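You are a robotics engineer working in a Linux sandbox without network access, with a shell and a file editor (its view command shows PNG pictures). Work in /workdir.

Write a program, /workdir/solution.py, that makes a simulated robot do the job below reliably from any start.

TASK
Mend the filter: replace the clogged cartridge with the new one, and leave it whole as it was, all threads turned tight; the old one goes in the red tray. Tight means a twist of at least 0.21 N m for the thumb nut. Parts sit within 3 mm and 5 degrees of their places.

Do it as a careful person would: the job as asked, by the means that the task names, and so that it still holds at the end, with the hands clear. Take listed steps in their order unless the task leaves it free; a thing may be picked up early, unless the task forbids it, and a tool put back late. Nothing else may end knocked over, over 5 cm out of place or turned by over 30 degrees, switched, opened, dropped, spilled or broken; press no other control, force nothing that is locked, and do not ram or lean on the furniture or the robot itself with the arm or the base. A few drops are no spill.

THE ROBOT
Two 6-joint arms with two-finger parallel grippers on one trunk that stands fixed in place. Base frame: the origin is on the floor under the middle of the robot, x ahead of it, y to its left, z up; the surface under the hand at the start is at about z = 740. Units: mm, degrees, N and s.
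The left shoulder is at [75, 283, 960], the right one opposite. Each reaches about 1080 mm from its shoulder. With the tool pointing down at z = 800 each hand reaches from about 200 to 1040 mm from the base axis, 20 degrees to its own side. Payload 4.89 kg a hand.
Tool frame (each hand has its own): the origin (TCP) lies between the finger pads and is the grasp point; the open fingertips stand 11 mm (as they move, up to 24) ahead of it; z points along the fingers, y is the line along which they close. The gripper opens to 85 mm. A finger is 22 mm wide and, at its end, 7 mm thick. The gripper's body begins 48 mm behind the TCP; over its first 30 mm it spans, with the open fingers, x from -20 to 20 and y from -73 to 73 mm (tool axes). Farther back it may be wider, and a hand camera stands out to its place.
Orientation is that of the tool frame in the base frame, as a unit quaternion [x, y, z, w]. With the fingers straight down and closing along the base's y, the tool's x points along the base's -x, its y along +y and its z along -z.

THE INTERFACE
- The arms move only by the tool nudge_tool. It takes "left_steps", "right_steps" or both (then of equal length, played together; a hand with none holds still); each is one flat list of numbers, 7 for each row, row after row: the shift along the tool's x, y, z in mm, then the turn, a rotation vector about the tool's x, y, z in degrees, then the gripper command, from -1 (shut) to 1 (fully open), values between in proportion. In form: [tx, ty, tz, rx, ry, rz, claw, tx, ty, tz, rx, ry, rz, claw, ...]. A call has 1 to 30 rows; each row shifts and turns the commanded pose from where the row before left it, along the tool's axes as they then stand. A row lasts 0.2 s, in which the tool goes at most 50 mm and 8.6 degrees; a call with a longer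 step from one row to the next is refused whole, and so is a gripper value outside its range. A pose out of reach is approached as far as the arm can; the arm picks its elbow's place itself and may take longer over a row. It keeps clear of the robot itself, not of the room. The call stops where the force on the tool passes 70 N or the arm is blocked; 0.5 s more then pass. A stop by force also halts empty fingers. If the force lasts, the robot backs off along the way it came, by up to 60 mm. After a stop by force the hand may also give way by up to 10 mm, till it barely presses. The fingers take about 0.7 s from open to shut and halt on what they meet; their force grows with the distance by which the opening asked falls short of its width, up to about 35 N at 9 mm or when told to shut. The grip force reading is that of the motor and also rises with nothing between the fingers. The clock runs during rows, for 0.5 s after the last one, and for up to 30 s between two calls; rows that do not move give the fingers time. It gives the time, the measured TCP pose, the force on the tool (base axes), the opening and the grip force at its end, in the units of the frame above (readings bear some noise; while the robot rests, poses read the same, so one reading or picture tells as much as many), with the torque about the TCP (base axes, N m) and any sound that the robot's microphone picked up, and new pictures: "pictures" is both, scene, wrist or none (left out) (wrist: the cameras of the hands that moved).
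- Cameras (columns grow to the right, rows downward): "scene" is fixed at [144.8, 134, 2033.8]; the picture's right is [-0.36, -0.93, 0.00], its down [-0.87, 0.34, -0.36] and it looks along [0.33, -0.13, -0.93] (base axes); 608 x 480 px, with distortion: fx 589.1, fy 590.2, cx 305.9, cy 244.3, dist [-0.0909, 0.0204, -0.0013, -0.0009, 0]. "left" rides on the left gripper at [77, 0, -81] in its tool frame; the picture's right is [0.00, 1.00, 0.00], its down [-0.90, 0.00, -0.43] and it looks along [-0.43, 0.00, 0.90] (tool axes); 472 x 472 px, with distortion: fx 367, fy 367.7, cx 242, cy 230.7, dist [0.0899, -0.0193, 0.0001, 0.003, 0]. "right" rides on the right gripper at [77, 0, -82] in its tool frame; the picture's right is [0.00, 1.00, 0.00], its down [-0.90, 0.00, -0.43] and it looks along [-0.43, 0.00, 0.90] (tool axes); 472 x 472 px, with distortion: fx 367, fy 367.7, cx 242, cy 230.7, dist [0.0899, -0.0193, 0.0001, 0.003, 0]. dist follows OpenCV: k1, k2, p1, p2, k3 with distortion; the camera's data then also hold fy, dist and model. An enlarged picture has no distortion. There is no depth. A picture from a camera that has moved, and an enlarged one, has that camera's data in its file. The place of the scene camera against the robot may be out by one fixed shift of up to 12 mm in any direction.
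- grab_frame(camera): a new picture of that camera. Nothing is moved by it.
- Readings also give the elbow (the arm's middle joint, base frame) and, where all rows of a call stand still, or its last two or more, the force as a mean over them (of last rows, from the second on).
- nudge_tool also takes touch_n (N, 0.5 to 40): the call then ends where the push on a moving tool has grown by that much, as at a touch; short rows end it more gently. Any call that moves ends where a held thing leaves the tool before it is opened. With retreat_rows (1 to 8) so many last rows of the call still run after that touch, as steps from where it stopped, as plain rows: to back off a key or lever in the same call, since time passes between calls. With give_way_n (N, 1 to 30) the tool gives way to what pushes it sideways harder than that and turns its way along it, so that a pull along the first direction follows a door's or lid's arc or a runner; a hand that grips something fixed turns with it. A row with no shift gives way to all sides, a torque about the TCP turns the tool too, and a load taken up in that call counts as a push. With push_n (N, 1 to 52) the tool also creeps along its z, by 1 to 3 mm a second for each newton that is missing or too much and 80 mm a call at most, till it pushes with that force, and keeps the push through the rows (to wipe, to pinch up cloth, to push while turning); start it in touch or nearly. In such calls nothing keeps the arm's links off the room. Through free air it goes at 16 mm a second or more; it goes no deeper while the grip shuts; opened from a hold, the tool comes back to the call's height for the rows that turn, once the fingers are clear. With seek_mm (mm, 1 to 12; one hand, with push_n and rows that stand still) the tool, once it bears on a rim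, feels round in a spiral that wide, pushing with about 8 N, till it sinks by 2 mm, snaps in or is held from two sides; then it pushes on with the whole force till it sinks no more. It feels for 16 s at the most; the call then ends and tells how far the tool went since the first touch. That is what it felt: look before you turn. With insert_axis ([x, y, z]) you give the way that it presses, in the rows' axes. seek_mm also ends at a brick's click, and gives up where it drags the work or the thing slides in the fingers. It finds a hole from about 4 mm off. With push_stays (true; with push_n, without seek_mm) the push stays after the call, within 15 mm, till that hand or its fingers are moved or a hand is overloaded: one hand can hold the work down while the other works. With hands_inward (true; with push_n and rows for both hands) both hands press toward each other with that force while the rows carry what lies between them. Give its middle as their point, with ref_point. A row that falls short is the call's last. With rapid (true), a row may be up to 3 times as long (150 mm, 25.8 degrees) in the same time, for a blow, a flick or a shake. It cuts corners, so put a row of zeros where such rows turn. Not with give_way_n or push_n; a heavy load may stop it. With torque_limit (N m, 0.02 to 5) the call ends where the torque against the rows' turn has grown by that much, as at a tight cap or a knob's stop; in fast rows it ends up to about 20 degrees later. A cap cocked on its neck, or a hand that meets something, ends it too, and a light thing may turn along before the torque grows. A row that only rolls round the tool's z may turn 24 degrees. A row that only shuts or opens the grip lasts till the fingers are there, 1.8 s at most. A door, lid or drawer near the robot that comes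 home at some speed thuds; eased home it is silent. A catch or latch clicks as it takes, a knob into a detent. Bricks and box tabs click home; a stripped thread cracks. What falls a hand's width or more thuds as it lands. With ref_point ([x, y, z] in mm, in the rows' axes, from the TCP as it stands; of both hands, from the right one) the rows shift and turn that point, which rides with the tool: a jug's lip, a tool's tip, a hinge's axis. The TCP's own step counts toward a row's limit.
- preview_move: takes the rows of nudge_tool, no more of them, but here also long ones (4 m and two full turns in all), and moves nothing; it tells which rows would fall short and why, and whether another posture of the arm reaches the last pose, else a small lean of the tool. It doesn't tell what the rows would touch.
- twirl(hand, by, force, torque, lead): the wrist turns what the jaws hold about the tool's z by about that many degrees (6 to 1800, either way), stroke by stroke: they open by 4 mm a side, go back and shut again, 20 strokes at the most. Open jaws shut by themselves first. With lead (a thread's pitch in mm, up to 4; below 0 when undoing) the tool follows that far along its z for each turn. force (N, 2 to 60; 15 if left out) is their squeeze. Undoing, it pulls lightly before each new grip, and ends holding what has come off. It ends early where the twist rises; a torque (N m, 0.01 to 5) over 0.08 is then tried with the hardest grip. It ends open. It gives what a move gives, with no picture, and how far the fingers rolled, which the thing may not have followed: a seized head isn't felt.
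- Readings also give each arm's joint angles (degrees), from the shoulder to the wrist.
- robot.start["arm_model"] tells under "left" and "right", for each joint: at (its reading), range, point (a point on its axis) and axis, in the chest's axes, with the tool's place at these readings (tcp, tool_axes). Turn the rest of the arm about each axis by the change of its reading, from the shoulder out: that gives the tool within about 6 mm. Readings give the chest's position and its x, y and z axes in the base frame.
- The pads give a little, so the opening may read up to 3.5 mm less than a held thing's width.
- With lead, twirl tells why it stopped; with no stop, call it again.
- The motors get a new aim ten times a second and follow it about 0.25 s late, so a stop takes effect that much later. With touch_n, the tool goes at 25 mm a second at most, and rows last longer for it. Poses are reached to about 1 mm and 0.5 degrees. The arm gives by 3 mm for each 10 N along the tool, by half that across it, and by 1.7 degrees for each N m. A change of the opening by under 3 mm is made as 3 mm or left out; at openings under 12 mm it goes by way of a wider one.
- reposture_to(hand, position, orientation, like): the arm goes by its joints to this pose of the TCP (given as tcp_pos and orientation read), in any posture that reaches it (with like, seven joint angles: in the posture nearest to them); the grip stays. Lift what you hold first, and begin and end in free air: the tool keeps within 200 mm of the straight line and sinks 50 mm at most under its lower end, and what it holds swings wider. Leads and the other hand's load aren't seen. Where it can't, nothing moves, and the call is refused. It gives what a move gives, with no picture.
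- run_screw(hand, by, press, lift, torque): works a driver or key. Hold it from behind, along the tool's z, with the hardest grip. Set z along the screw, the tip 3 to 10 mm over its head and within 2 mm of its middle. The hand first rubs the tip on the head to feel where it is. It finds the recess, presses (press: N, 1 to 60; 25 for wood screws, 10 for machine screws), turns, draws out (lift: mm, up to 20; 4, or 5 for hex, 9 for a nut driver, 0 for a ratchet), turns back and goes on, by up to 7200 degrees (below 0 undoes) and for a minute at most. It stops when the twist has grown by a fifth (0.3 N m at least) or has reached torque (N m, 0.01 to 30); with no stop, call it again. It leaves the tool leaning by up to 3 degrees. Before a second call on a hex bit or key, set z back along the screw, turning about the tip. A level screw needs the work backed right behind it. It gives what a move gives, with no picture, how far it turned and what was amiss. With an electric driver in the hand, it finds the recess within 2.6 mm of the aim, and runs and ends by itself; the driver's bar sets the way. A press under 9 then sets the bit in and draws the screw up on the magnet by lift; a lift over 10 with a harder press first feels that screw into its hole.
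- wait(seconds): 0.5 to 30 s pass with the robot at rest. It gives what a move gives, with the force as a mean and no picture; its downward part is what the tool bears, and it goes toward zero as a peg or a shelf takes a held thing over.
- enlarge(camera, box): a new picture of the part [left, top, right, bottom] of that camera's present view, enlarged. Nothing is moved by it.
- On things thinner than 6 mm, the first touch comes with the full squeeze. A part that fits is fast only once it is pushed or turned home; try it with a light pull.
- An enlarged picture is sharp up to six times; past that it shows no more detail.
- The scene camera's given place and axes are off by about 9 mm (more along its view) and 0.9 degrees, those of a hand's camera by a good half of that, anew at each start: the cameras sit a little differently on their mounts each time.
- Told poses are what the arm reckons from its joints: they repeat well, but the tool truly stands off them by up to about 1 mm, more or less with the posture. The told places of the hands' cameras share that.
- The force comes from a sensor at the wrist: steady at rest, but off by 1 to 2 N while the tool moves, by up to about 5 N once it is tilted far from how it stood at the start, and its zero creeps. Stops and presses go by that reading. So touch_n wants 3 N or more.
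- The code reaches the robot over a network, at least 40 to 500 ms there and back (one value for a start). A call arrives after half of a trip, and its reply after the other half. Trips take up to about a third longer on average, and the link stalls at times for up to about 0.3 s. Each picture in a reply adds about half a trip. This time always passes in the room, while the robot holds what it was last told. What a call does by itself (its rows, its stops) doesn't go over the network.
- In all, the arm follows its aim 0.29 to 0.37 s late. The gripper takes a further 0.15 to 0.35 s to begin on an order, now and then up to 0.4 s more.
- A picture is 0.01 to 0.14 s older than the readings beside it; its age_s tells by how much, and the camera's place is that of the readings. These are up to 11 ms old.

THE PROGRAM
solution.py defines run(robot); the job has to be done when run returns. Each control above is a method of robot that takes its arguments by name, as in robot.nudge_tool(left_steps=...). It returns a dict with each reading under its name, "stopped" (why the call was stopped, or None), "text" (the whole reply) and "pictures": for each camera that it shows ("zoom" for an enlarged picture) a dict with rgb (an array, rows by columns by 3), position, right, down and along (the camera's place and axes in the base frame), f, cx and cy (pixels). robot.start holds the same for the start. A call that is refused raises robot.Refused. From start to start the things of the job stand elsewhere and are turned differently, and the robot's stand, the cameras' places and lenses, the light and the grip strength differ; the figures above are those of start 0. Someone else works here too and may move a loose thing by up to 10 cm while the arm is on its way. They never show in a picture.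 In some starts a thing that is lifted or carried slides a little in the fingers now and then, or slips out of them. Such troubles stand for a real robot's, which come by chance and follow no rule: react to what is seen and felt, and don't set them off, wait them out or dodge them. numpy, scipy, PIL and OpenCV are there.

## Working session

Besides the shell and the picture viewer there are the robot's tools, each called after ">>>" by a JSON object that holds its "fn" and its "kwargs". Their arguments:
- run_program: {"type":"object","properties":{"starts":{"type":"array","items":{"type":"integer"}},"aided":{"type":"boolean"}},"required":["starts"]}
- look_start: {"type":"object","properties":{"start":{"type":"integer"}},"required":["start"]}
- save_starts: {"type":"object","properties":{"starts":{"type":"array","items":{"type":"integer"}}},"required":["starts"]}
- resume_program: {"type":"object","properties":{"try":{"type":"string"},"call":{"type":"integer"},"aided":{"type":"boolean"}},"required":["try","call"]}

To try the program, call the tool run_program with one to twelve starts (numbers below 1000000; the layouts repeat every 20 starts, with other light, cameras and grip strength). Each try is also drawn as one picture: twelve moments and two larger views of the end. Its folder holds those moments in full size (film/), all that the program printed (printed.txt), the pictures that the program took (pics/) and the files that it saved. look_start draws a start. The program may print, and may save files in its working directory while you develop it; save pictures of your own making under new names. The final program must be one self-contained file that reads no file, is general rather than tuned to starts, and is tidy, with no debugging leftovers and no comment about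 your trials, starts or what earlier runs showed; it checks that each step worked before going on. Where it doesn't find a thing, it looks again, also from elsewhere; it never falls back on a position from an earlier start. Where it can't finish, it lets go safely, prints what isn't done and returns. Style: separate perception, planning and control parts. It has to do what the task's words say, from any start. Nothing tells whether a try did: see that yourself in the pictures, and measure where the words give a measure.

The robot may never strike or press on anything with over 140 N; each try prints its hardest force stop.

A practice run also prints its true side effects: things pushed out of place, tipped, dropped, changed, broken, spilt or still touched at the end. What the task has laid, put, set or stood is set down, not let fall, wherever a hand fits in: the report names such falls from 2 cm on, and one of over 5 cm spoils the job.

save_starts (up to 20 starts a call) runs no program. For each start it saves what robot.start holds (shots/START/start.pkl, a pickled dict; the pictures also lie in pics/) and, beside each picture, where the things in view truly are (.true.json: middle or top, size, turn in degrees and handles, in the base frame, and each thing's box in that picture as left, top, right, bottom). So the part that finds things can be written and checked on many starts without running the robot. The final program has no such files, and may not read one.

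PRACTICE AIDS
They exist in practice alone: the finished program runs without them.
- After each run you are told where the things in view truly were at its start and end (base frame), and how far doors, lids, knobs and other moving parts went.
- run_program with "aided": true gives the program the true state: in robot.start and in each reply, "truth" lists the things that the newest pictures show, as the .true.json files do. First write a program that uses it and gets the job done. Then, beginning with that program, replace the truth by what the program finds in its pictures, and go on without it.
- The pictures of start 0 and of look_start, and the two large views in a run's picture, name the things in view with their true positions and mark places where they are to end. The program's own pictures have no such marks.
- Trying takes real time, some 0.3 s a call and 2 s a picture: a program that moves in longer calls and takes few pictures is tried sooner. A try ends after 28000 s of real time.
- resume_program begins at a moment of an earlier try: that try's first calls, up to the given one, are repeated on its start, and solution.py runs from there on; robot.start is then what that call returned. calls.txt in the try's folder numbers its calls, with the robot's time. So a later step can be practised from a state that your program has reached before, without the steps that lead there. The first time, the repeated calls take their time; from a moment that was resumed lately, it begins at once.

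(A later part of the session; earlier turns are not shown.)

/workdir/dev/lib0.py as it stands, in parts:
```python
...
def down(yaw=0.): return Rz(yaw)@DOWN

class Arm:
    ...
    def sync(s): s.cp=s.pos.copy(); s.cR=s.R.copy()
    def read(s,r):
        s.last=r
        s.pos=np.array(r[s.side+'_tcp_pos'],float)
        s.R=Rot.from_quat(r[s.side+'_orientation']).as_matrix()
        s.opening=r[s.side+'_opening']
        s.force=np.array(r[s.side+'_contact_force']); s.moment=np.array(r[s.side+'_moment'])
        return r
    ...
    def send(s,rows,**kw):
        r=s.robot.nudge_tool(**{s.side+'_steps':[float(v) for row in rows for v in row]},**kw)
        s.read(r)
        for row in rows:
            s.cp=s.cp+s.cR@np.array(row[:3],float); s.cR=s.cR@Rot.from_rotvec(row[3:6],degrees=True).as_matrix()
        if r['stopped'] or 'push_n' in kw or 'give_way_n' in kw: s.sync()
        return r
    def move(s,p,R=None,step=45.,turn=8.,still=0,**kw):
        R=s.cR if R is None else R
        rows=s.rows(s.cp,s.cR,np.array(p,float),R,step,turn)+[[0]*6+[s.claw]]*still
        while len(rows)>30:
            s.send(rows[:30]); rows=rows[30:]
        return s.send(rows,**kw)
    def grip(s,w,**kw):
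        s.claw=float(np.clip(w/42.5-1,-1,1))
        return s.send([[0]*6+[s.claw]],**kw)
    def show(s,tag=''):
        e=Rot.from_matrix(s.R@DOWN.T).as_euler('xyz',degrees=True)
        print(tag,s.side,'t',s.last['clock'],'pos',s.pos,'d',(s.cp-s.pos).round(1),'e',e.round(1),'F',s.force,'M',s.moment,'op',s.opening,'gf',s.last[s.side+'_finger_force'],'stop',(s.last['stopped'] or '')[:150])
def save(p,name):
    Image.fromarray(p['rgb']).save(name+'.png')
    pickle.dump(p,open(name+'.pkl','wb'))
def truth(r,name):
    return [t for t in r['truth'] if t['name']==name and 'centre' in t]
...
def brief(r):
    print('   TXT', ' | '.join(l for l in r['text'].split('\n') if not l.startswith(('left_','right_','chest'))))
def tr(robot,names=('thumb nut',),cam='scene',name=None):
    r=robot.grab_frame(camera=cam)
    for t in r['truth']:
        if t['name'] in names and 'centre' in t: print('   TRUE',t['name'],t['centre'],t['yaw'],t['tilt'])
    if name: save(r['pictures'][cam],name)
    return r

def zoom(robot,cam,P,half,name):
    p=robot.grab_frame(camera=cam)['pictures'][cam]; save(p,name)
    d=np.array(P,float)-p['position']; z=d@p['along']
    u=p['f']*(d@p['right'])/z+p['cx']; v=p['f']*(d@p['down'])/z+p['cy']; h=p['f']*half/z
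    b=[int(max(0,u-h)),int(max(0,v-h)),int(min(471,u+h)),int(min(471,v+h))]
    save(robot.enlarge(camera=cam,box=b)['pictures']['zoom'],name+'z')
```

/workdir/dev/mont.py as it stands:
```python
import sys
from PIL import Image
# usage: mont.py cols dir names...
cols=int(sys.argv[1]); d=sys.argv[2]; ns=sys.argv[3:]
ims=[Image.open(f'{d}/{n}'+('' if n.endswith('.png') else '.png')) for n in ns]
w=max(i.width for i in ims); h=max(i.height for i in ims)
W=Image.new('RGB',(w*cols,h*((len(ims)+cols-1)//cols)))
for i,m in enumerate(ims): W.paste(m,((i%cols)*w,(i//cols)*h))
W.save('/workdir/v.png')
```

View /workdir/v.png

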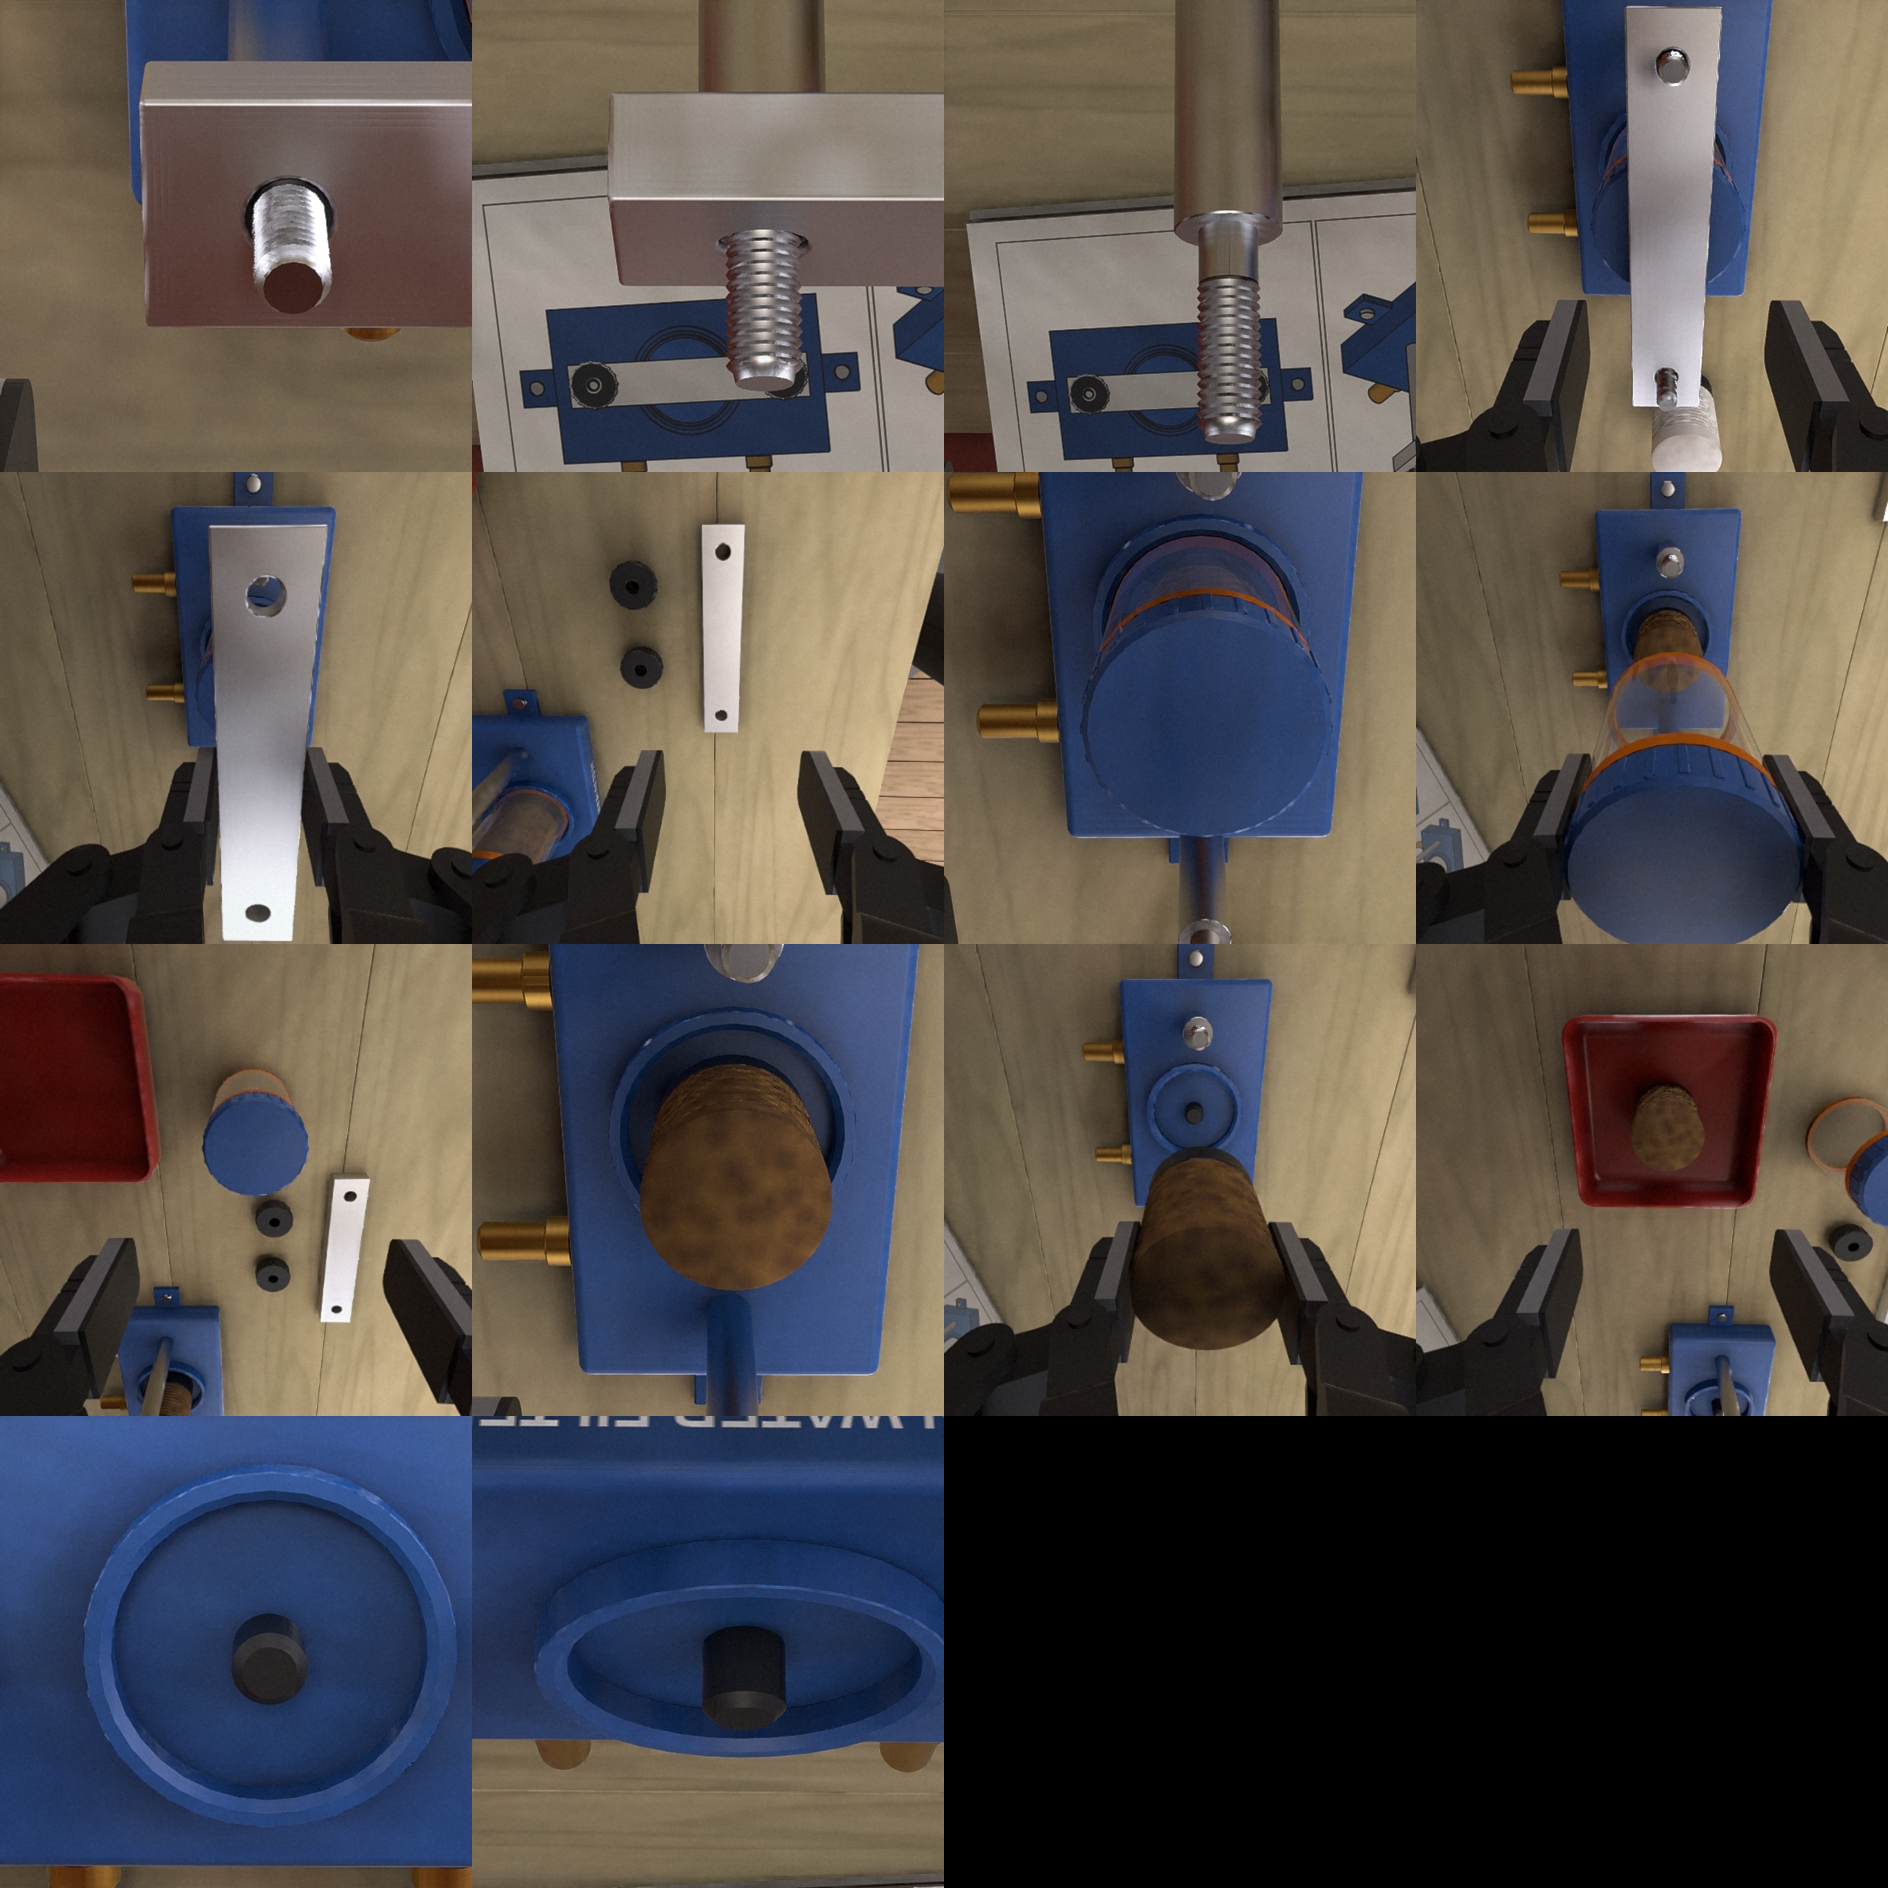

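```bash
cd /workdir; tail -1 runs/006_start0/calls.txt; cat > dev/e6.py <<'E'
ALL=('clamp bar','filter lid','clear sleeve','new cartridge')
def j7(A): return A.last[A.side+'_joint angles'][6]
def roll(A,turn,dz=0,rate=24,**kw):
    n=math.ceil(abs(turn)/rate)
    return A.send([[0,0,dz/n,0,0,turn/n,A.claw]]*n,**kw)
def run(robot):
    L=Arm(robot,'left'); A=Arm(robot,'right')
    X,Y=583,50
    L.move([568,231,900],down(0)); L.grip(70); zoom(robot,'left',[568,231,780],45,'new0')
    L.move([568,231,800],touch_n=5); L.grip(0); L.show('shut'); L.move([568,231,950]); zoom(robot,'left',[568,231,920],45,'new1')
    L.move([X+1.5,Y,950],down(-90)); L.move([X+1.5,Y,845]); L.move([X+1.5,Y,815],touch_n=5,step=3); L.show('in'); tr(robot,ALL,'left','new2')
    L.grip(64); L.move([X,Y,950]); tr(robot,ALL,'left','new3'); L.move([500,380,1000],down(0))
    A.move([502.5,-230.5,930],down(90)); A.grip(80); A.move([502.5,-230.5,806.2],touch_n=5); A.grip(0); A.show('shut')
    A.move([502.5,-230.5,960]); A.move([X,Y+1.5,960]); A.move([X,Y+1.5,895]);A.move([X,Y+1.5,820],touch_n=5,step=4); A.show('in'); tr(robot,ALL,'right','sl0')
    A.grip(80); A.move([X,Y,930]); tr(robot,ALL,'right','sl1')
    A.grip(46); A.move([423.5,-100.4,930]); A.move([423.5,-100.4,790]); A.move([423.5,-100.4,765.7],touch_n=5); A.grip(0)
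    A.move([423.5,-100.4,930]); A.move([X,Y,930]); A.move([X,Y,908]); A.move([X,Y,865],touch_n=5,step=3); A.show('bar'); tr(robot,ALL,'right','bar0')
    A.grip(44); A.move([X,Y,930]); tr(robot,ALL,'right','bar1')
    for k,(src,dst) in enumerate([([483.4,-80.3],[X,Y-60]),([483.4,-139.1],[X,Y+60])]):
        A.move(src+[930],down(90)); A.move(src+[790]); A.move(src+[766.9],touch_n=5); A.grip(0); A.move(src+[930])
        A.move(dst+[930]); roll(A,-165-j7(A)); A.move(dst+[910]); A.move(dst+[885],touch_n=5,step=2); A.show('nut on'); tr(robot,cam='right',name=f'nut{k}')
        A.move(A.cp+[0,0,-1.5],still=2); A.show('press')
        for i in range(6):
            t=165-j7(A); roll(A,t,1.25*t/360,torque_limit=0.15); A.show('turned')
            if A.last['stopped']: break
            A.grip(40); roll(A,-165-j7(A)); A.grip(0); A.show('shut')
        tr(robot,cam='right')
        if k==0:
            for i in range(3):
                t=165-j7(A); roll(A,t,1.25*t/360,rate=11.1,torque_limit=0.06); A.show('slow'); print(j7(A))
                if A.last['stopped']: break
                A.grip(40); roll(A,-165-j7(A)); A.grip(0); A.show('shut')
            A.grip(40); roll(A,-60-j7(A)); A.grip(0); A.show('shut')
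            for i in range(14):
                A.send([[0,0,0,0,0,3,-1],[0]*6+[-1],[0]*6+[-1]]); A.show('step')
                if abs(A.moment[2])>0.33: break
            tr(robot,cam='right'); A.grip(44)
        else:
            r=A.read(robot.twirl(hand='right',by=720,lead=1.25,torque=0.3)); A.sync(); A.show('tw'); brief(r); A.claw=A.opening/42.5-1
            tr(robot,cam='right')
        A.move(A.cp+[0,0,45]); roll(A,-40-j7(A))
E
cat dev/lib0.py dev/e6.py > solution.py
```

```text
197 420.0 s nudge_tool
```

>>> {"fn": "resume_program", "kwargs": {"try": "006_start0", "call": 197, "aided": true}}

```text
start 0: the program ran to its end; ended at 678 s after 116 calls; force stops 0; side effects: none; picture: runs/007_start0/film.png
truly, at the start (base frame, mm): new cartridge middle [568.0, 231.0, 770.0], turned 109.0 degrees; clear sleeve middle [583.0, 50.0, 798.0], turned -90.0 degrees; filter lid middle [583.0, 50.0, 837.0], turned -90.0 degrees; clamp bar middle [583.0, 50.0, 854.0], turned -90.0 degrees; thumb nut middle [583.0, 110.0, 869.0], turned -90.0 degrees; thumb nut middle [583.0, -10.0, 869.0], turned -90.0 degrees; clogged cartridge middle [583.0, 50.0, 792.0], turned -90.0 degrees; red tray top [638.0, -250.0, 744.0], turned 180.0 degrees; red tray middle [638.0, -250.0, 757.0], turned -90.0 degrees
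truly, at the end (base frame, mm): 
1 0.1] e [ 0.   0.  83.8] F [-0.6 -0.2  1.5] M [-0.09  0.23  0.17] op 29.7 gf 35.0 stop 
step right t 613.3 pos [583.4 -10.5 884.7] d [0.1 0.  0.1] e [ 0.   0.  80.8] F [1.7 0.5 0. ] M [ 0.13 -0.13  0.08] op 29.1 gf 35.4 stop 
step right t 615.0 pos [583.4 -10.5 884.7] d [0.1 0.  0.1] e [-0.1 -0.1 77.8] F [2.  1.3 0.4] M [ 0.03 -0.07  0.12] op 29.1 gf 34.4 stop 
step right t 616.8 pos [583.4 -10.5 884.7] d [0.1 0.  0.1] e [ 0.  -0.2 74.9] F [1.8 0.8 0.4] M [0.02 0.28 0.25] op 29.1 gf 34.8 stop 
step right t 618.5 pos [583.4 -10.5 884.7] d [0.1 0.  0.1] e [ 0.1 -0.2 72. ] F [-0.1 -0.5  2.2] M [-0.03  0.13  0.35] op 28.8 gf 34.9 stop 
   TRUE thumb nut [483.0, -139.0, 748.0] 166.0 0
   TRUE thumb nut [583.0, -10.0, 869.0] -34.0 0
nut on right t 642.3 pos [582.8 109.9 901.1] d [0. 0. 0.] e [   0.     0.2 -160. ] F [1.5 0.3 0.7] M [-0.02 -0.02  0.05] op 28.8 gf 35.0 stop stopped in row 8 (right hand): the force on the tool changed by as much as was asked; the commanded pose now lies on the row's line, as far along as t
   TRUE thumb nut [582.0, 110.0, 883.0] -84.0 0
   TRUE thumb nut [583.0, -10.0, 869.0] -34.0 0
press right t 644.7 pos [582.4 110.  901.5] d [ 0.4 -0.1 -1.9] e [   0.2    0.3 -160. ] F [ 2.5 -0.6  2.4] M [-0.06 -0.06  0.04] op 28.8 gf 35.0 stop 
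turned right t 648.6 pos [583.  109.7 898.8] d [-0.2  0.2 -0.3] e [   0.3    0.3 -129.6] F [ 5.2  1.1 -0.2] M [-0.02 -0.05  0.05] op 28.8 gf 35.1 stop 
shut right t 656.9 pos [582.1 110.1 899.8] d [0. 0. 0.] e [   0.2   -0.  -159.9] F [0.3 0.5 0.2] M [-0.05  0.03  0.04] op 0.0 gf 27.3 stop stopped in row 1 (right hand): the held thing left the tool; the commanded pose is now the measured one
turned right t 660.9 pos [581.9 110.6 899.9] d [ 0.2 -0.5 -1.2] e [  -0.1   -0.2 -129.9] F [-0.2  0.6  3.5] M [0.   0.02 0.06] op 0.0 gf 26.7 stop 
shut right t 668.7 pos [582.6 109.2 897.9] d [-0.5  0.9  0.8] e [   0.2   -0.  -160. ] F [ 1.  -2.6  0.3] M [-0.07  0.04  0.  ] op 6.9 gf 34.5 stop 
turned right t 670.0 pos [582.4 109.4 900. ] d [0. 0. 0.] e [   0.2   -0.  -162.6] F [-0.3  0.   3.3] M [-0.02  0.09  0.02] op 0.0 gf 28.0 stop stopped in row 2 (right hand): the torque grew by the amount asked; the commanded pose is now the measured one
tw right t 673.2 pos [582.4 109.3 900. ] d [0. 0. 0.] e [   0.2   -0.  -161.8] F [ 0.6  0.  -0.1] M [0.01 0.11 0.03] op 0.0 gf 28.0 stop the jaws are shut, and hold nothing
   TXT clock: 673.2 | fingers rolled: 0.0 | strokes: 0 | stopped: the jaws are shut, and hold nothing
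```

```bash
cd /workdir; cat runs/007_start0/printed.txt | cut -c1-190 | head -64; python3 dev/mont.py 4 runs/007_start0 new0z new1z new2 new3 sl0 bar0 nut0 nut1
```

```text
shut left t 433.7 pos [568.5 231.1 800. ] d [-0.5 -0.1  0. ] e [-0.   0.1 -0.1] F [-0.4 -0.9  1.4] M [ 0.12 -0.09  0.  ] op 44.1 gf 34.4 stop 
in left t 444.7 pos [584.4  49.6 833.1] d [0. 0. 0.] e [ -0.   -0.2 -89.9] F [-0.2 -0.8  0. ] M [0.03 0.06 0.  ] op 44.1 gf 34.6 stop stopped in row 7 (left hand): the force on the tool chan
   TRUE new cartridge [585.0, 51.0, 804.0] 19.0 0
   TRUE clear sleeve [502.0, -230.0, 776.0] -90.0 0
   TRUE filter lid [502.0, -230.0, 815.0] -90.0 0
   TRUE clamp bar [423.0, -100.0, 746.0] -90.0 0
   TRUE new cartridge [583.0, 49.0, 792.0] 3.0 0
   TRUE clear sleeve [502.0, -230.0, 776.0] -90.0 0
   TRUE filter lid [502.0, -230.0, 815.0] -90.0 0
   TRUE clamp bar [423.0, -100.0, 746.0] -90.0 0
shut right t 467.1 pos [ 503.  -231.7  806.6] d [-0.5  1.2 -0.4] e [ 0.2  0.1 89.9] F [ 0.  -0.1  0.7] M [0.04 0.01 0.02] op 57.9 gf 34.4 stop 
in right t 477.6 pos [584.4  50.  833.7] d [0. 0. 0.] e [ 0.3  0.3 89.8] F [-0.5 -1.5 -0.9] M [-0.12  0.11  0.01] op 57.9 gf 34.2 stop stopped in row 18 (right hand): the force on the tool c
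   TRUE new cartridge [583.0, 49.0, 792.0] 3.0 0
   TRUE clear sleeve [584.0, 51.0, 803.0] -90.0 0
   TRUE filter lid [584.0, 51.0, 842.0] -90.0 0
   TRUE clamp bar [423.0, -100.0, 746.0] -90.0 0
   TRUE new cartridge [583.0, 49.0, 792.0] 3.0 0
   TRUE clear sleeve [583.0, 50.0, 798.0] -91.0 0
   TRUE filter lid [583.0, 50.0, 837.0] -91.0 0
   TRUE clamp bar [423.0, -100.0, 746.0] -90.0 0
bar right t 501.6 pos [582.7  50.4 873.7] d [0. 0. 0.] e [ 0.3  0.2 89.8] F [ 0.6 -0.5  1. ] M [0.09 0.11 0.04] op 27.9 gf 35.0 stop stopped in row 15 (right hand): the force on the tool cha
   TRUE new cartridge [583.0, 49.0, 792.0] 3.0 0
   TRUE clear sleeve [583.0, 50.0, 798.0] -91.0 0
   TRUE filter lid [583.0, 50.0, 837.0] -91.0 0
   TRUE clamp bar [582.0, 50.0, 854.0] -90.0 0
   TRUE new cartridge [583.0, 49.0, 792.0] 3.0 0
   TRUE clear sleeve [583.0, 50.0, 798.0] -91.0 0
   TRUE filter lid [583.0, 50.0, 837.0] -91.0 0
   TRUE clamp bar [582.0, 50.0, 854.0] -90.0 0
nut on right t 524.9 pos [583.9 -10.5 894.9] d [0. 0. 0.] e [   0.     0.5 -168.4] F [ 0.7 -0.2  0.9] M [-0.01  0.08  0.06] op 28.8 gf 34.9 stop stopped in row 11 (right hand): the force on 
   TRUE thumb nut [483.0, -139.0, 748.0] 166.0 0
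   TRUE thumb nut [583.0, -10.0, 876.0] -34.0 0
press right t 527.5 pos [583.8 -10.5 894.9] d [ 0.1  0.  -1.5] e [   0.     0.5 -168.3] F [ 2.9 -1.   2. ] M [0.02 0.04 0.07] op 28.8 gf 35.2 stop 
turned right t 531.5 pos [583.7 -10.3 893.6] d [ 0.2 -0.2 -1.3] e [   0.1    0.1 -138.2] F [ 2.8 -1.4  3.9] M [0.   0.1  0.08] op 28.8 gf 34.1 stop 
shut right t 539.7 pos [582.9 -10.7 892.2] d [1.  0.2 0.1] e [   0.1    0.2 -168.5] F [ 1.  -2.4  0.3] M [-0.08  0.1   0.04] op 28.8 gf 35.1 stop 
turned right t 543.6 pos [583.  -10.7 891.2] d [ 0.9  0.2 -0.1] e [   0.1    0.2 -138.5] F [ 3.4 -0.1  2.7] M [-0.07  0.08  0.08] op 28.8 gf 34.9 stop 
shut right t 551.2 pos [583.  -10.6 890.6] d [0.9 0.1 0.5] e [   0.1    0.2 -168.4] F [ 0.2 -0.4  0.5] M [-0.02  0.    0.04] op 28.8 gf 34.8 stop 
turned right t 555.2 pos [583.  -10.9 889.4] d [0.9 0.4 0.6] e [   0.1    0.1 -138.5] F [ 2.   0.  -0.4] M [0.05 0.11 0.06] op 28.8 gf 35.1 stop 
shut right t 562.8 pos [582.7 -10.8 889.5] d [1.2 0.3 0.5] e [  -0.2    0.1 -168.9] F [0.3 1.3 0.2] M [-0.1   0.08  0.06] op 28.8 gf 34.4 stop 
turned right t 566.7 pos [582.8 -10.9 888.3] d [1.1 0.4 0.5] e [   0.     0.1 -138.5] F [ 1.5 -3.4  2.5] M [0.   0.05 0.07] op 28.8 gf 34.6 stop 
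shut right t 574.9 pos [583.2 -10.4 887.7] d [ 0.7 -0.1  1.1] e [   0.1    0.3 -168.3] F [ 1.6 -2.   0.4] M [-0.07  0.14  0.05] op 28.8 gf 34.7 stop 
turned right t 578.8 pos [583.2 -10.4 886.7] d [ 0.7 -0.1  1. ] e [   0.3    0.1 -138.2] F [ 4.  -0.8  0.4] M [-0.11  0.12  0.07] op 28.8 gf 34.9 stop 
shut right t 586.1 pos [582.9 -10.5 886.8] d [1.  0.  0.9] e [   0.1   -0.  -168.6] F [ 0.8 -2.2  0. ] M [-0.01  0.05  0.05] op 28.8 gf 34.6 stop 
turned right t 590.1 pos [583.  -10.8 885.7] d [1.  0.3 0.8] e [   0.1    0.1 -138.5] F [1.1 0.1 2.9] M [0.01 0.12 0.07] op 28.8 gf 35.0 stop 
shut right t 597.4 pos [583.3 -10.5 885.4] d [0.7 0.  1.1] e [  -0.1    0.2 -168.8] F [ 1.1 -2.7  0.5] M [-0.02  0.07  0.04] op 28.8 gf 34.6 stop 
   TRUE thumb nut [483.0, -139.0, 748.0] 166.0 0
   TRUE thumb nut [583.0, -10.0, 869.0] 146.0 0
slow right t 604.5 pos [583.5 -10.5 884.8] d [0. 0. 0.] e [ 0.   0.1 20. ] F [ 0.3  1.  -0.1] M [ 0.25  0.09 -0.06] op 28.8 gf 34.5 stop stopped in row 17 (right hand): the torque grew by th
6.4
shut right t 609.8 pos [583.4 -10.6 884.8] d [0.1 0.1 0. ] e [ 0.   0.  86.3] F [0.7 0.4 0.2] M [ 0.14 -0.2  -0.04] op 29.7 gf 34.5 stop 
step right t 611.5 pos [583.4 -10.6 884.7] d [0.1 0.1 0.1] e [ 0.   0.  83.8] F [-0.6 -0.2  1.5] M [-0.09  0.23  0.17] op 29.7 gf 35.0 stop 
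step right t 613.3 pos [583.4 -10.5 884.7] d [0.1 0.  0.1] e [ 0.   0.  80.8] F [1.7 0.5 0. ] M [ 0.13 -0.13  0.08] op 29.1 gf 35.4 stop 
step right t 615.0 pos [583.4 -10.5 884.7] d [0.1 0.  0.1] e [-0.1 -0.1 77.8] F [2.  1.3 0.4] M [ 0.03 -0.07  0.12] op 29.1 gf 34.4 stop 
step right t 616.8 pos [583.4 -10.5 884.7] d [0.1 0.  0.1] e [ 0.  -0.2 74.9] F [1.8 0.8 0.4] M [0.02 0.28 0.25] op 29.1 gf 34.8 stop 
step right t 618.5 pos [583.4 -10.5 884.7] d [0.1 0.  0.1] e [ 0.1 -0.2 72. ] F [-0.1 -0.5  2.2] M [-0.03  0.13  0.35] op 28.8 gf 34.9 stop 
   TRUE thumb nut [483.0, -139.0, 748.0] 166.0 0
   TRUE thumb nut [583.0, -10.0, 869.0] -34.0 0
nut on right t 642.3 pos [582.8 109.9 901.1] d [0. 0. 0.] e [   0.     0.2 -160. ] F [1.5 0.3 0.7] M [-0.02 -0.02  0.05] op 28.8 gf 35.0 stop stopped in row 8 (right hand): the force on the 
   TRUE thumb nut [582.0, 110.0, 883.0] -84.0 0
   TRUE thumb nut [583.0, -10.0, 869.0] -34.0 0
press right t 644.7 pos [582.4 110.  901.5] d [ 0.4 -0.1 -1.9] e [   0.2    0.3 -160. ] F [ 2.5 -0.6  2.4] M [-0.06 -0.06  0.04] op 28.8 gf 35.0 stop 
turned right t 648.6 pos [583.  109.7 898.8] d [-0.2  0.2 -0.3] e [   0.3    0.3 -129.6] F [ 5.2  1.1 -0.2] M [-0.02 -0.05  0.05] op 28.8 gf 35.1 stop 
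shut right t 656.9 pos [582.1 110.1 899.8] d [0. 0. 0.] e [   0.2   -0.  -159.9] F [0.3 0.5 0.2] M [-0.05  0.03  0.04] op 0.0 gf 27.3 stop stopped in row 1 (right hand): the held thing left 
turned right t 660.9 pos [581.9 110.6 899.9] d [ 0.2 -0.5 -1.2] e [  -0.1   -0.2 -129.9] F [-0.2  0.6  3.5] M [0.   0.02 0.06] op 0.0 gf 26.7 stop 
```

View /workdir/v.png

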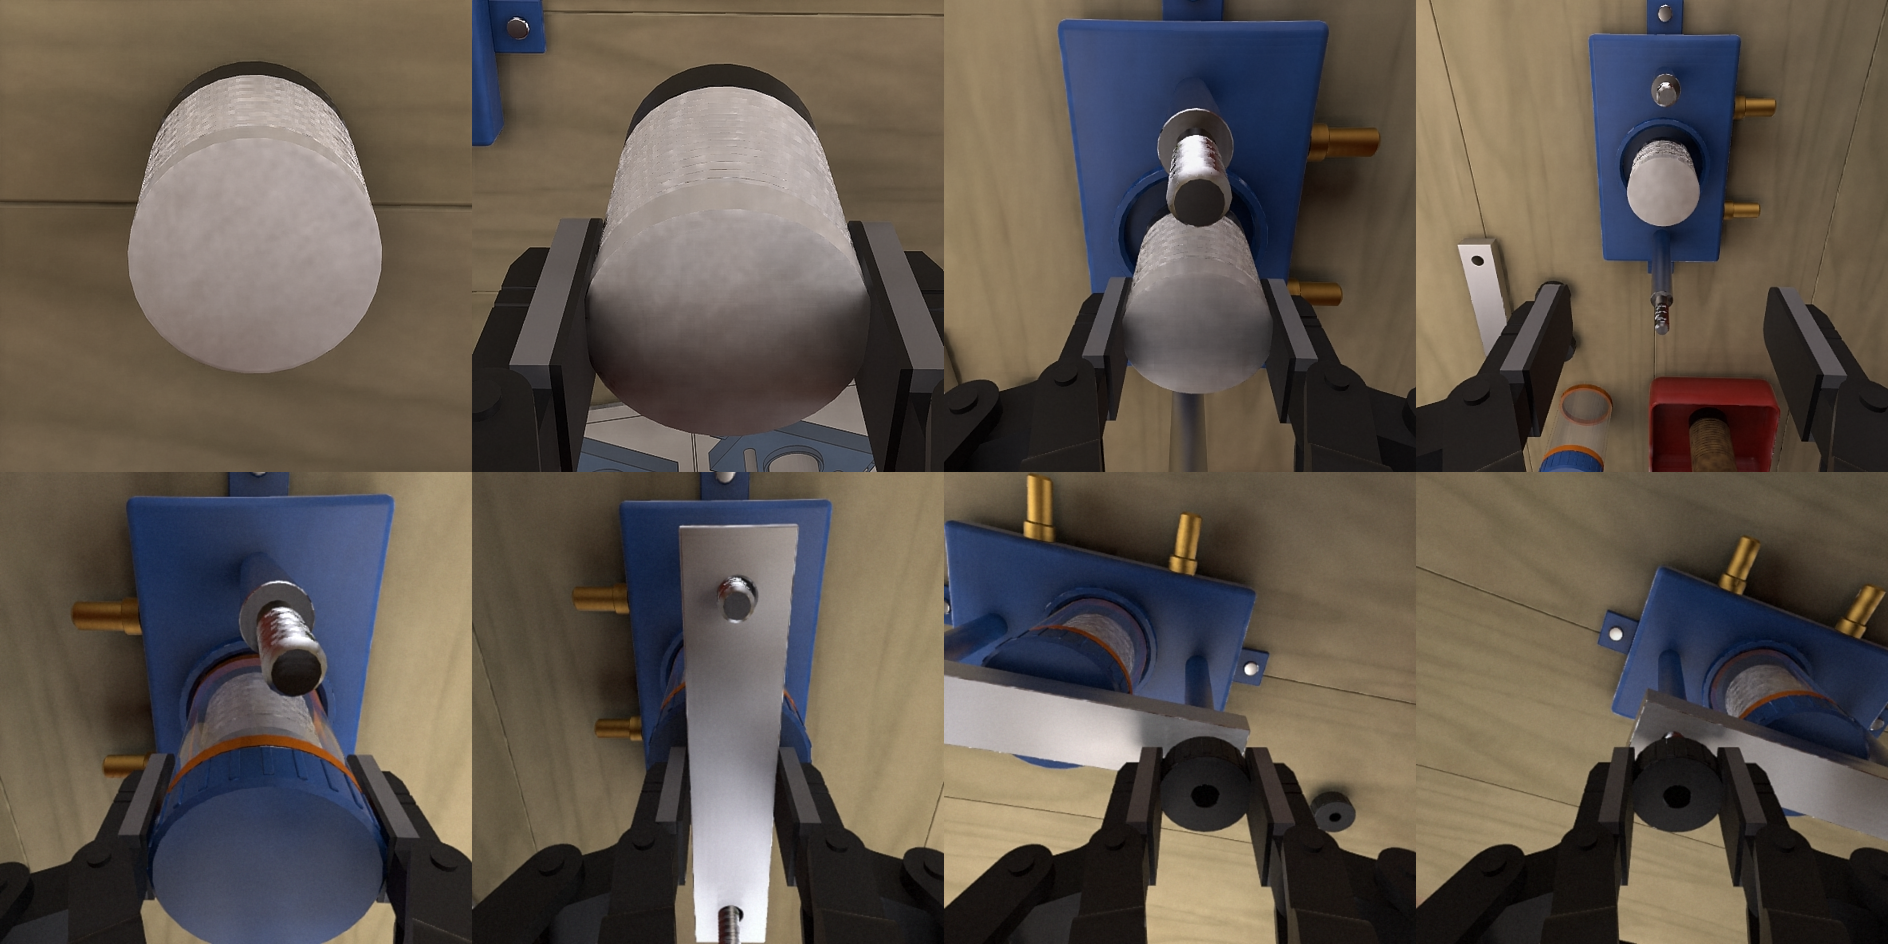

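View /workdir/runs/007_start0/film.png

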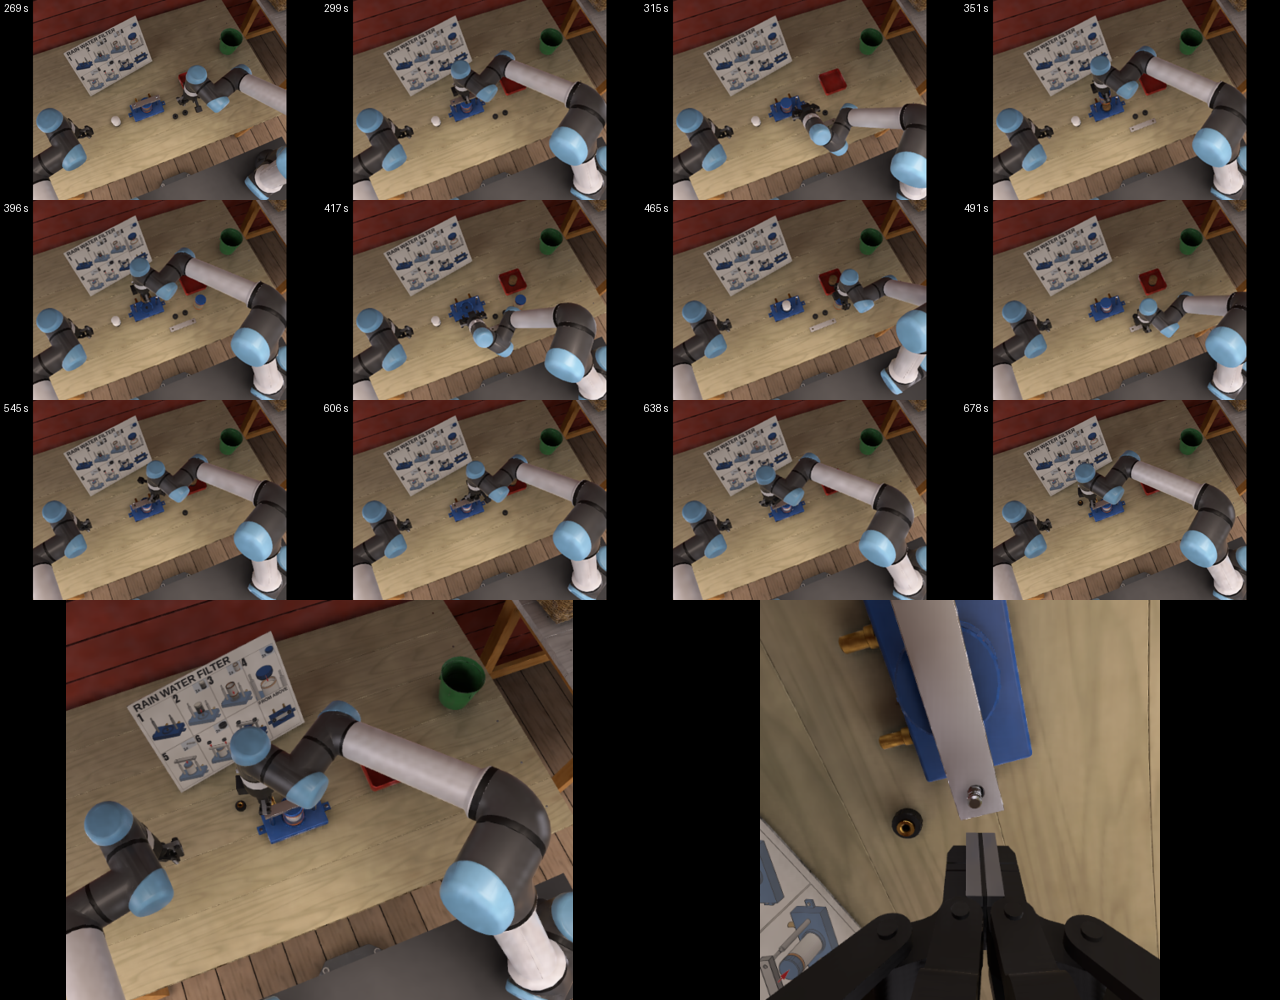

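```bash
cd /workdir; cat runs/007_start0/calls.txt | tail -118 | awk '{printf "%s:%s:%s ", $1,$2,substr($4,1,5)}'; ls runs/007_start0/film
```

```text
196:416.9:enlar 197:420.0:nudge 198:422.5:nudge 199:424.5:nudge 200:424.9:grab_ 201:425.7:enlar 202:431.1:nudge 203:433.7:nudge 204:435.6:nudge 205:436.1:grab_ 206:436.8:enlar 207:440.6:nudge 208:442.4:nudge 209:444.7:nudge 210:445.2:grab_ 211:447.2:nudge 212:448.9:nudge 213:449.4:grab_ 214:453.4:nudge 215:456.9:nudge 216:458.6:nudge 217:464.7:nudge 218:467.1:nudge 219:469.1:nudge 220:471.6:nudge 221:473.1:nudge 222:477.6:nudge 223:478.1:grab_ 224:480.2:nudge 225:481.9:nudge 226:482.3:grab_ 227:484.4:nudge 228:486.7:nudge 229:488.6:nudge 230:490.6:nudge 231:492.3:nudge 232:494.2:nudge 233:496.3:nudge 234:497.7:nudge 235:501.6:nudge 236:502.0:grab_ 237:504.1:nudge 238:505.6:nudge 239:506.1:grab_ 240:508.4:nudge 241:510.3:nudge 242:512.4:nudge 243:514.3:nudge 244:516.4:nudge 245:518.1:nudge 246:520.4:nudge 247:521.7:nudge 248:524.9:nudge 249:525.3:grab_ 250:527.5:nudge 251:531.5:nudge 252:533.8:nudge 253:537.8:nudge 254:539.7:nudge 255:543.6:nudge 256:545.4:nudge 257:549.5:nudge 258:551.2:nudge 259:555.2:nudge 260:556.9:nudge 261:560.8:nudge 262:562.8:nudge 263:566.7:nudge 264:568.9:nudge 265:572.8:nudge 266:574.9:nudge 267:578.8:nudge 268:580.6:nudge 269:584.5:nudge 270:586.1:nudge 271:590.1:nudge 272:591.8:nudge 273:595.7:nudge 274:597.4:nudge 275:597.9:grab_ 276:604.5:nudge 277:606.2:nudge 278:607.9:nudge 279:609.8:nudge 280:611.5:nudge 281:613.3:nudge 282:615.0:nudge 283:616.8:nudge 284:618.5:nudge 285:618.9:grab_ 286:620.8:nudge 287:622.1:nudge 288:623.4:nudge 289:625.5:nudge 290:627.4:nudge 291:629.4:nudge 292:632.0:nudge 293:634.0:nudge 294:636.3:nudge 295:638.4:nudge 296:639.7:nudge 297:642.3:nudge 298:642.7:grab_ 299:644.7:nudge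 300:648.6:nudge 301:650.7:nudge 302:654.6:nudge 303:656.9:nudge 304:660.9:nudge 305:662.8:nudge 306:666.7:nudge 307:668.7:nudge 308:670.0:nudge 309:670.4:grab_ 310:673.2:twirl 311:673.6:grab_ 312:675.2:nudge 313:677.5:nudge 00_269s.png
01_299s.png
02_315s.png
03_351s.png
04_396s.png
05_417s.png
06_465s.png
07_491s.png
08_545s.png
09_606s.png
10_638s.png
11_678s.png
```

```bash
cd /workdir; cat > dev/e7.py <<'E'
def j7(A): return A.last[A.side+'_joint angles'][6]
def roll(A,turn,dz=0,rate=24,**kw):
    n=math.ceil(abs(turn)/rate)
    return A.send([[0,0,dz/n,0,0,turn/n,A.claw]]*n,**kw)
def shot(robot,A,name):
    r=robot.grab_frame(camera=A.side); p=dict(r['pictures'][A.side]); p['tcp']=A.pos; p['R']=A.R; p['truth']=r['truth']; p['opening']=A.opening; save(p,name); return r
def cart(robot,L,tag):
    r=robot.grab_frame(camera='left'); t=truth(r,'new cartridge')
    if not t: t=truth(robot.grab_frame(camera='scene'),'new cartridge')
    if not t: print(tag,'unseen'); return None
    t=t[0]; print(tag,r['clock'],t['centre'],t['tilt'],'rel',(np.array(t['centre'])-L.pos).round(1),'op',L.opening,(L.last['stopped'] or '')[:80]); return t
def run(robot):
    L=Arm(robot,'left'); A=Arm(robot,'right')
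    X,Y,_=truth(robot.start,'clamp bar')[0]['centre']
    c=np.array(truth(robot.start,'new cartridge')[0]['centre'])
    L.move([430,max(400,Y+350),1080],down(0))
    for B,s in ((A,1),(L,-1)):
        B.move([X,Y,1010],down(0)); shot(robot,B,B.side+'_c0')
        B.move([X,Y,950],down(0)); roll(B,s*(-135-j7(B)))
        for k in range(4):
            if k: roll(B,s*90)
            shot(robot,B,f'{B.side}_c{k+1}')
        roll(B,s*(-j7(B)))
        if B is A: A.move([X-50,Y-350,1060],down(0)); shot(robot,A,'tray')
    L.move([c[0],c[1],1000],down(0)); shot(robot,L,'new_hi'); t=cart(robot,L,'hi')
    for k in range(3):
        if t is None or t['tilt']>10: break
        c=np.array(t['centre']); L.move([c[0],c[1],890],down(90 if abs(c[1]-Y)<130 and abs(c[0]-X)<90 else 0)); L.grip(75); shot(robot,L,f'new_lo{k}'); t=cart(robot,L,'lo')
        if t is None or t['tilt']>10: break
        c=np.array(t['centre']); L.move([c[0],c[1],830]); L.move([c[0],c[1],798],touch_n=5); L.grip(0); cart(robot,L,'grip')
        L.move([c[0],c[1],950]); shot(robot,L,f'held{k}'); cart(robot,L,'up')
        if L.opening>30:
            L.move([X-100,Y+200,950]); cart(robot,L,'carried')
        if L.opening>30:
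            L.move([X-100,Y+200,820]); L.move([X-100,Y+200,790],touch_n=4)
        else: brief(L.last)
        L.grip(75); L.move(L.cp*[1,1,0]+[0,0,950]); t=cart(robot,L,'end')
E
cat dev/lib0.py dev/e7.py > solution.py
```

```text
(no output)
```

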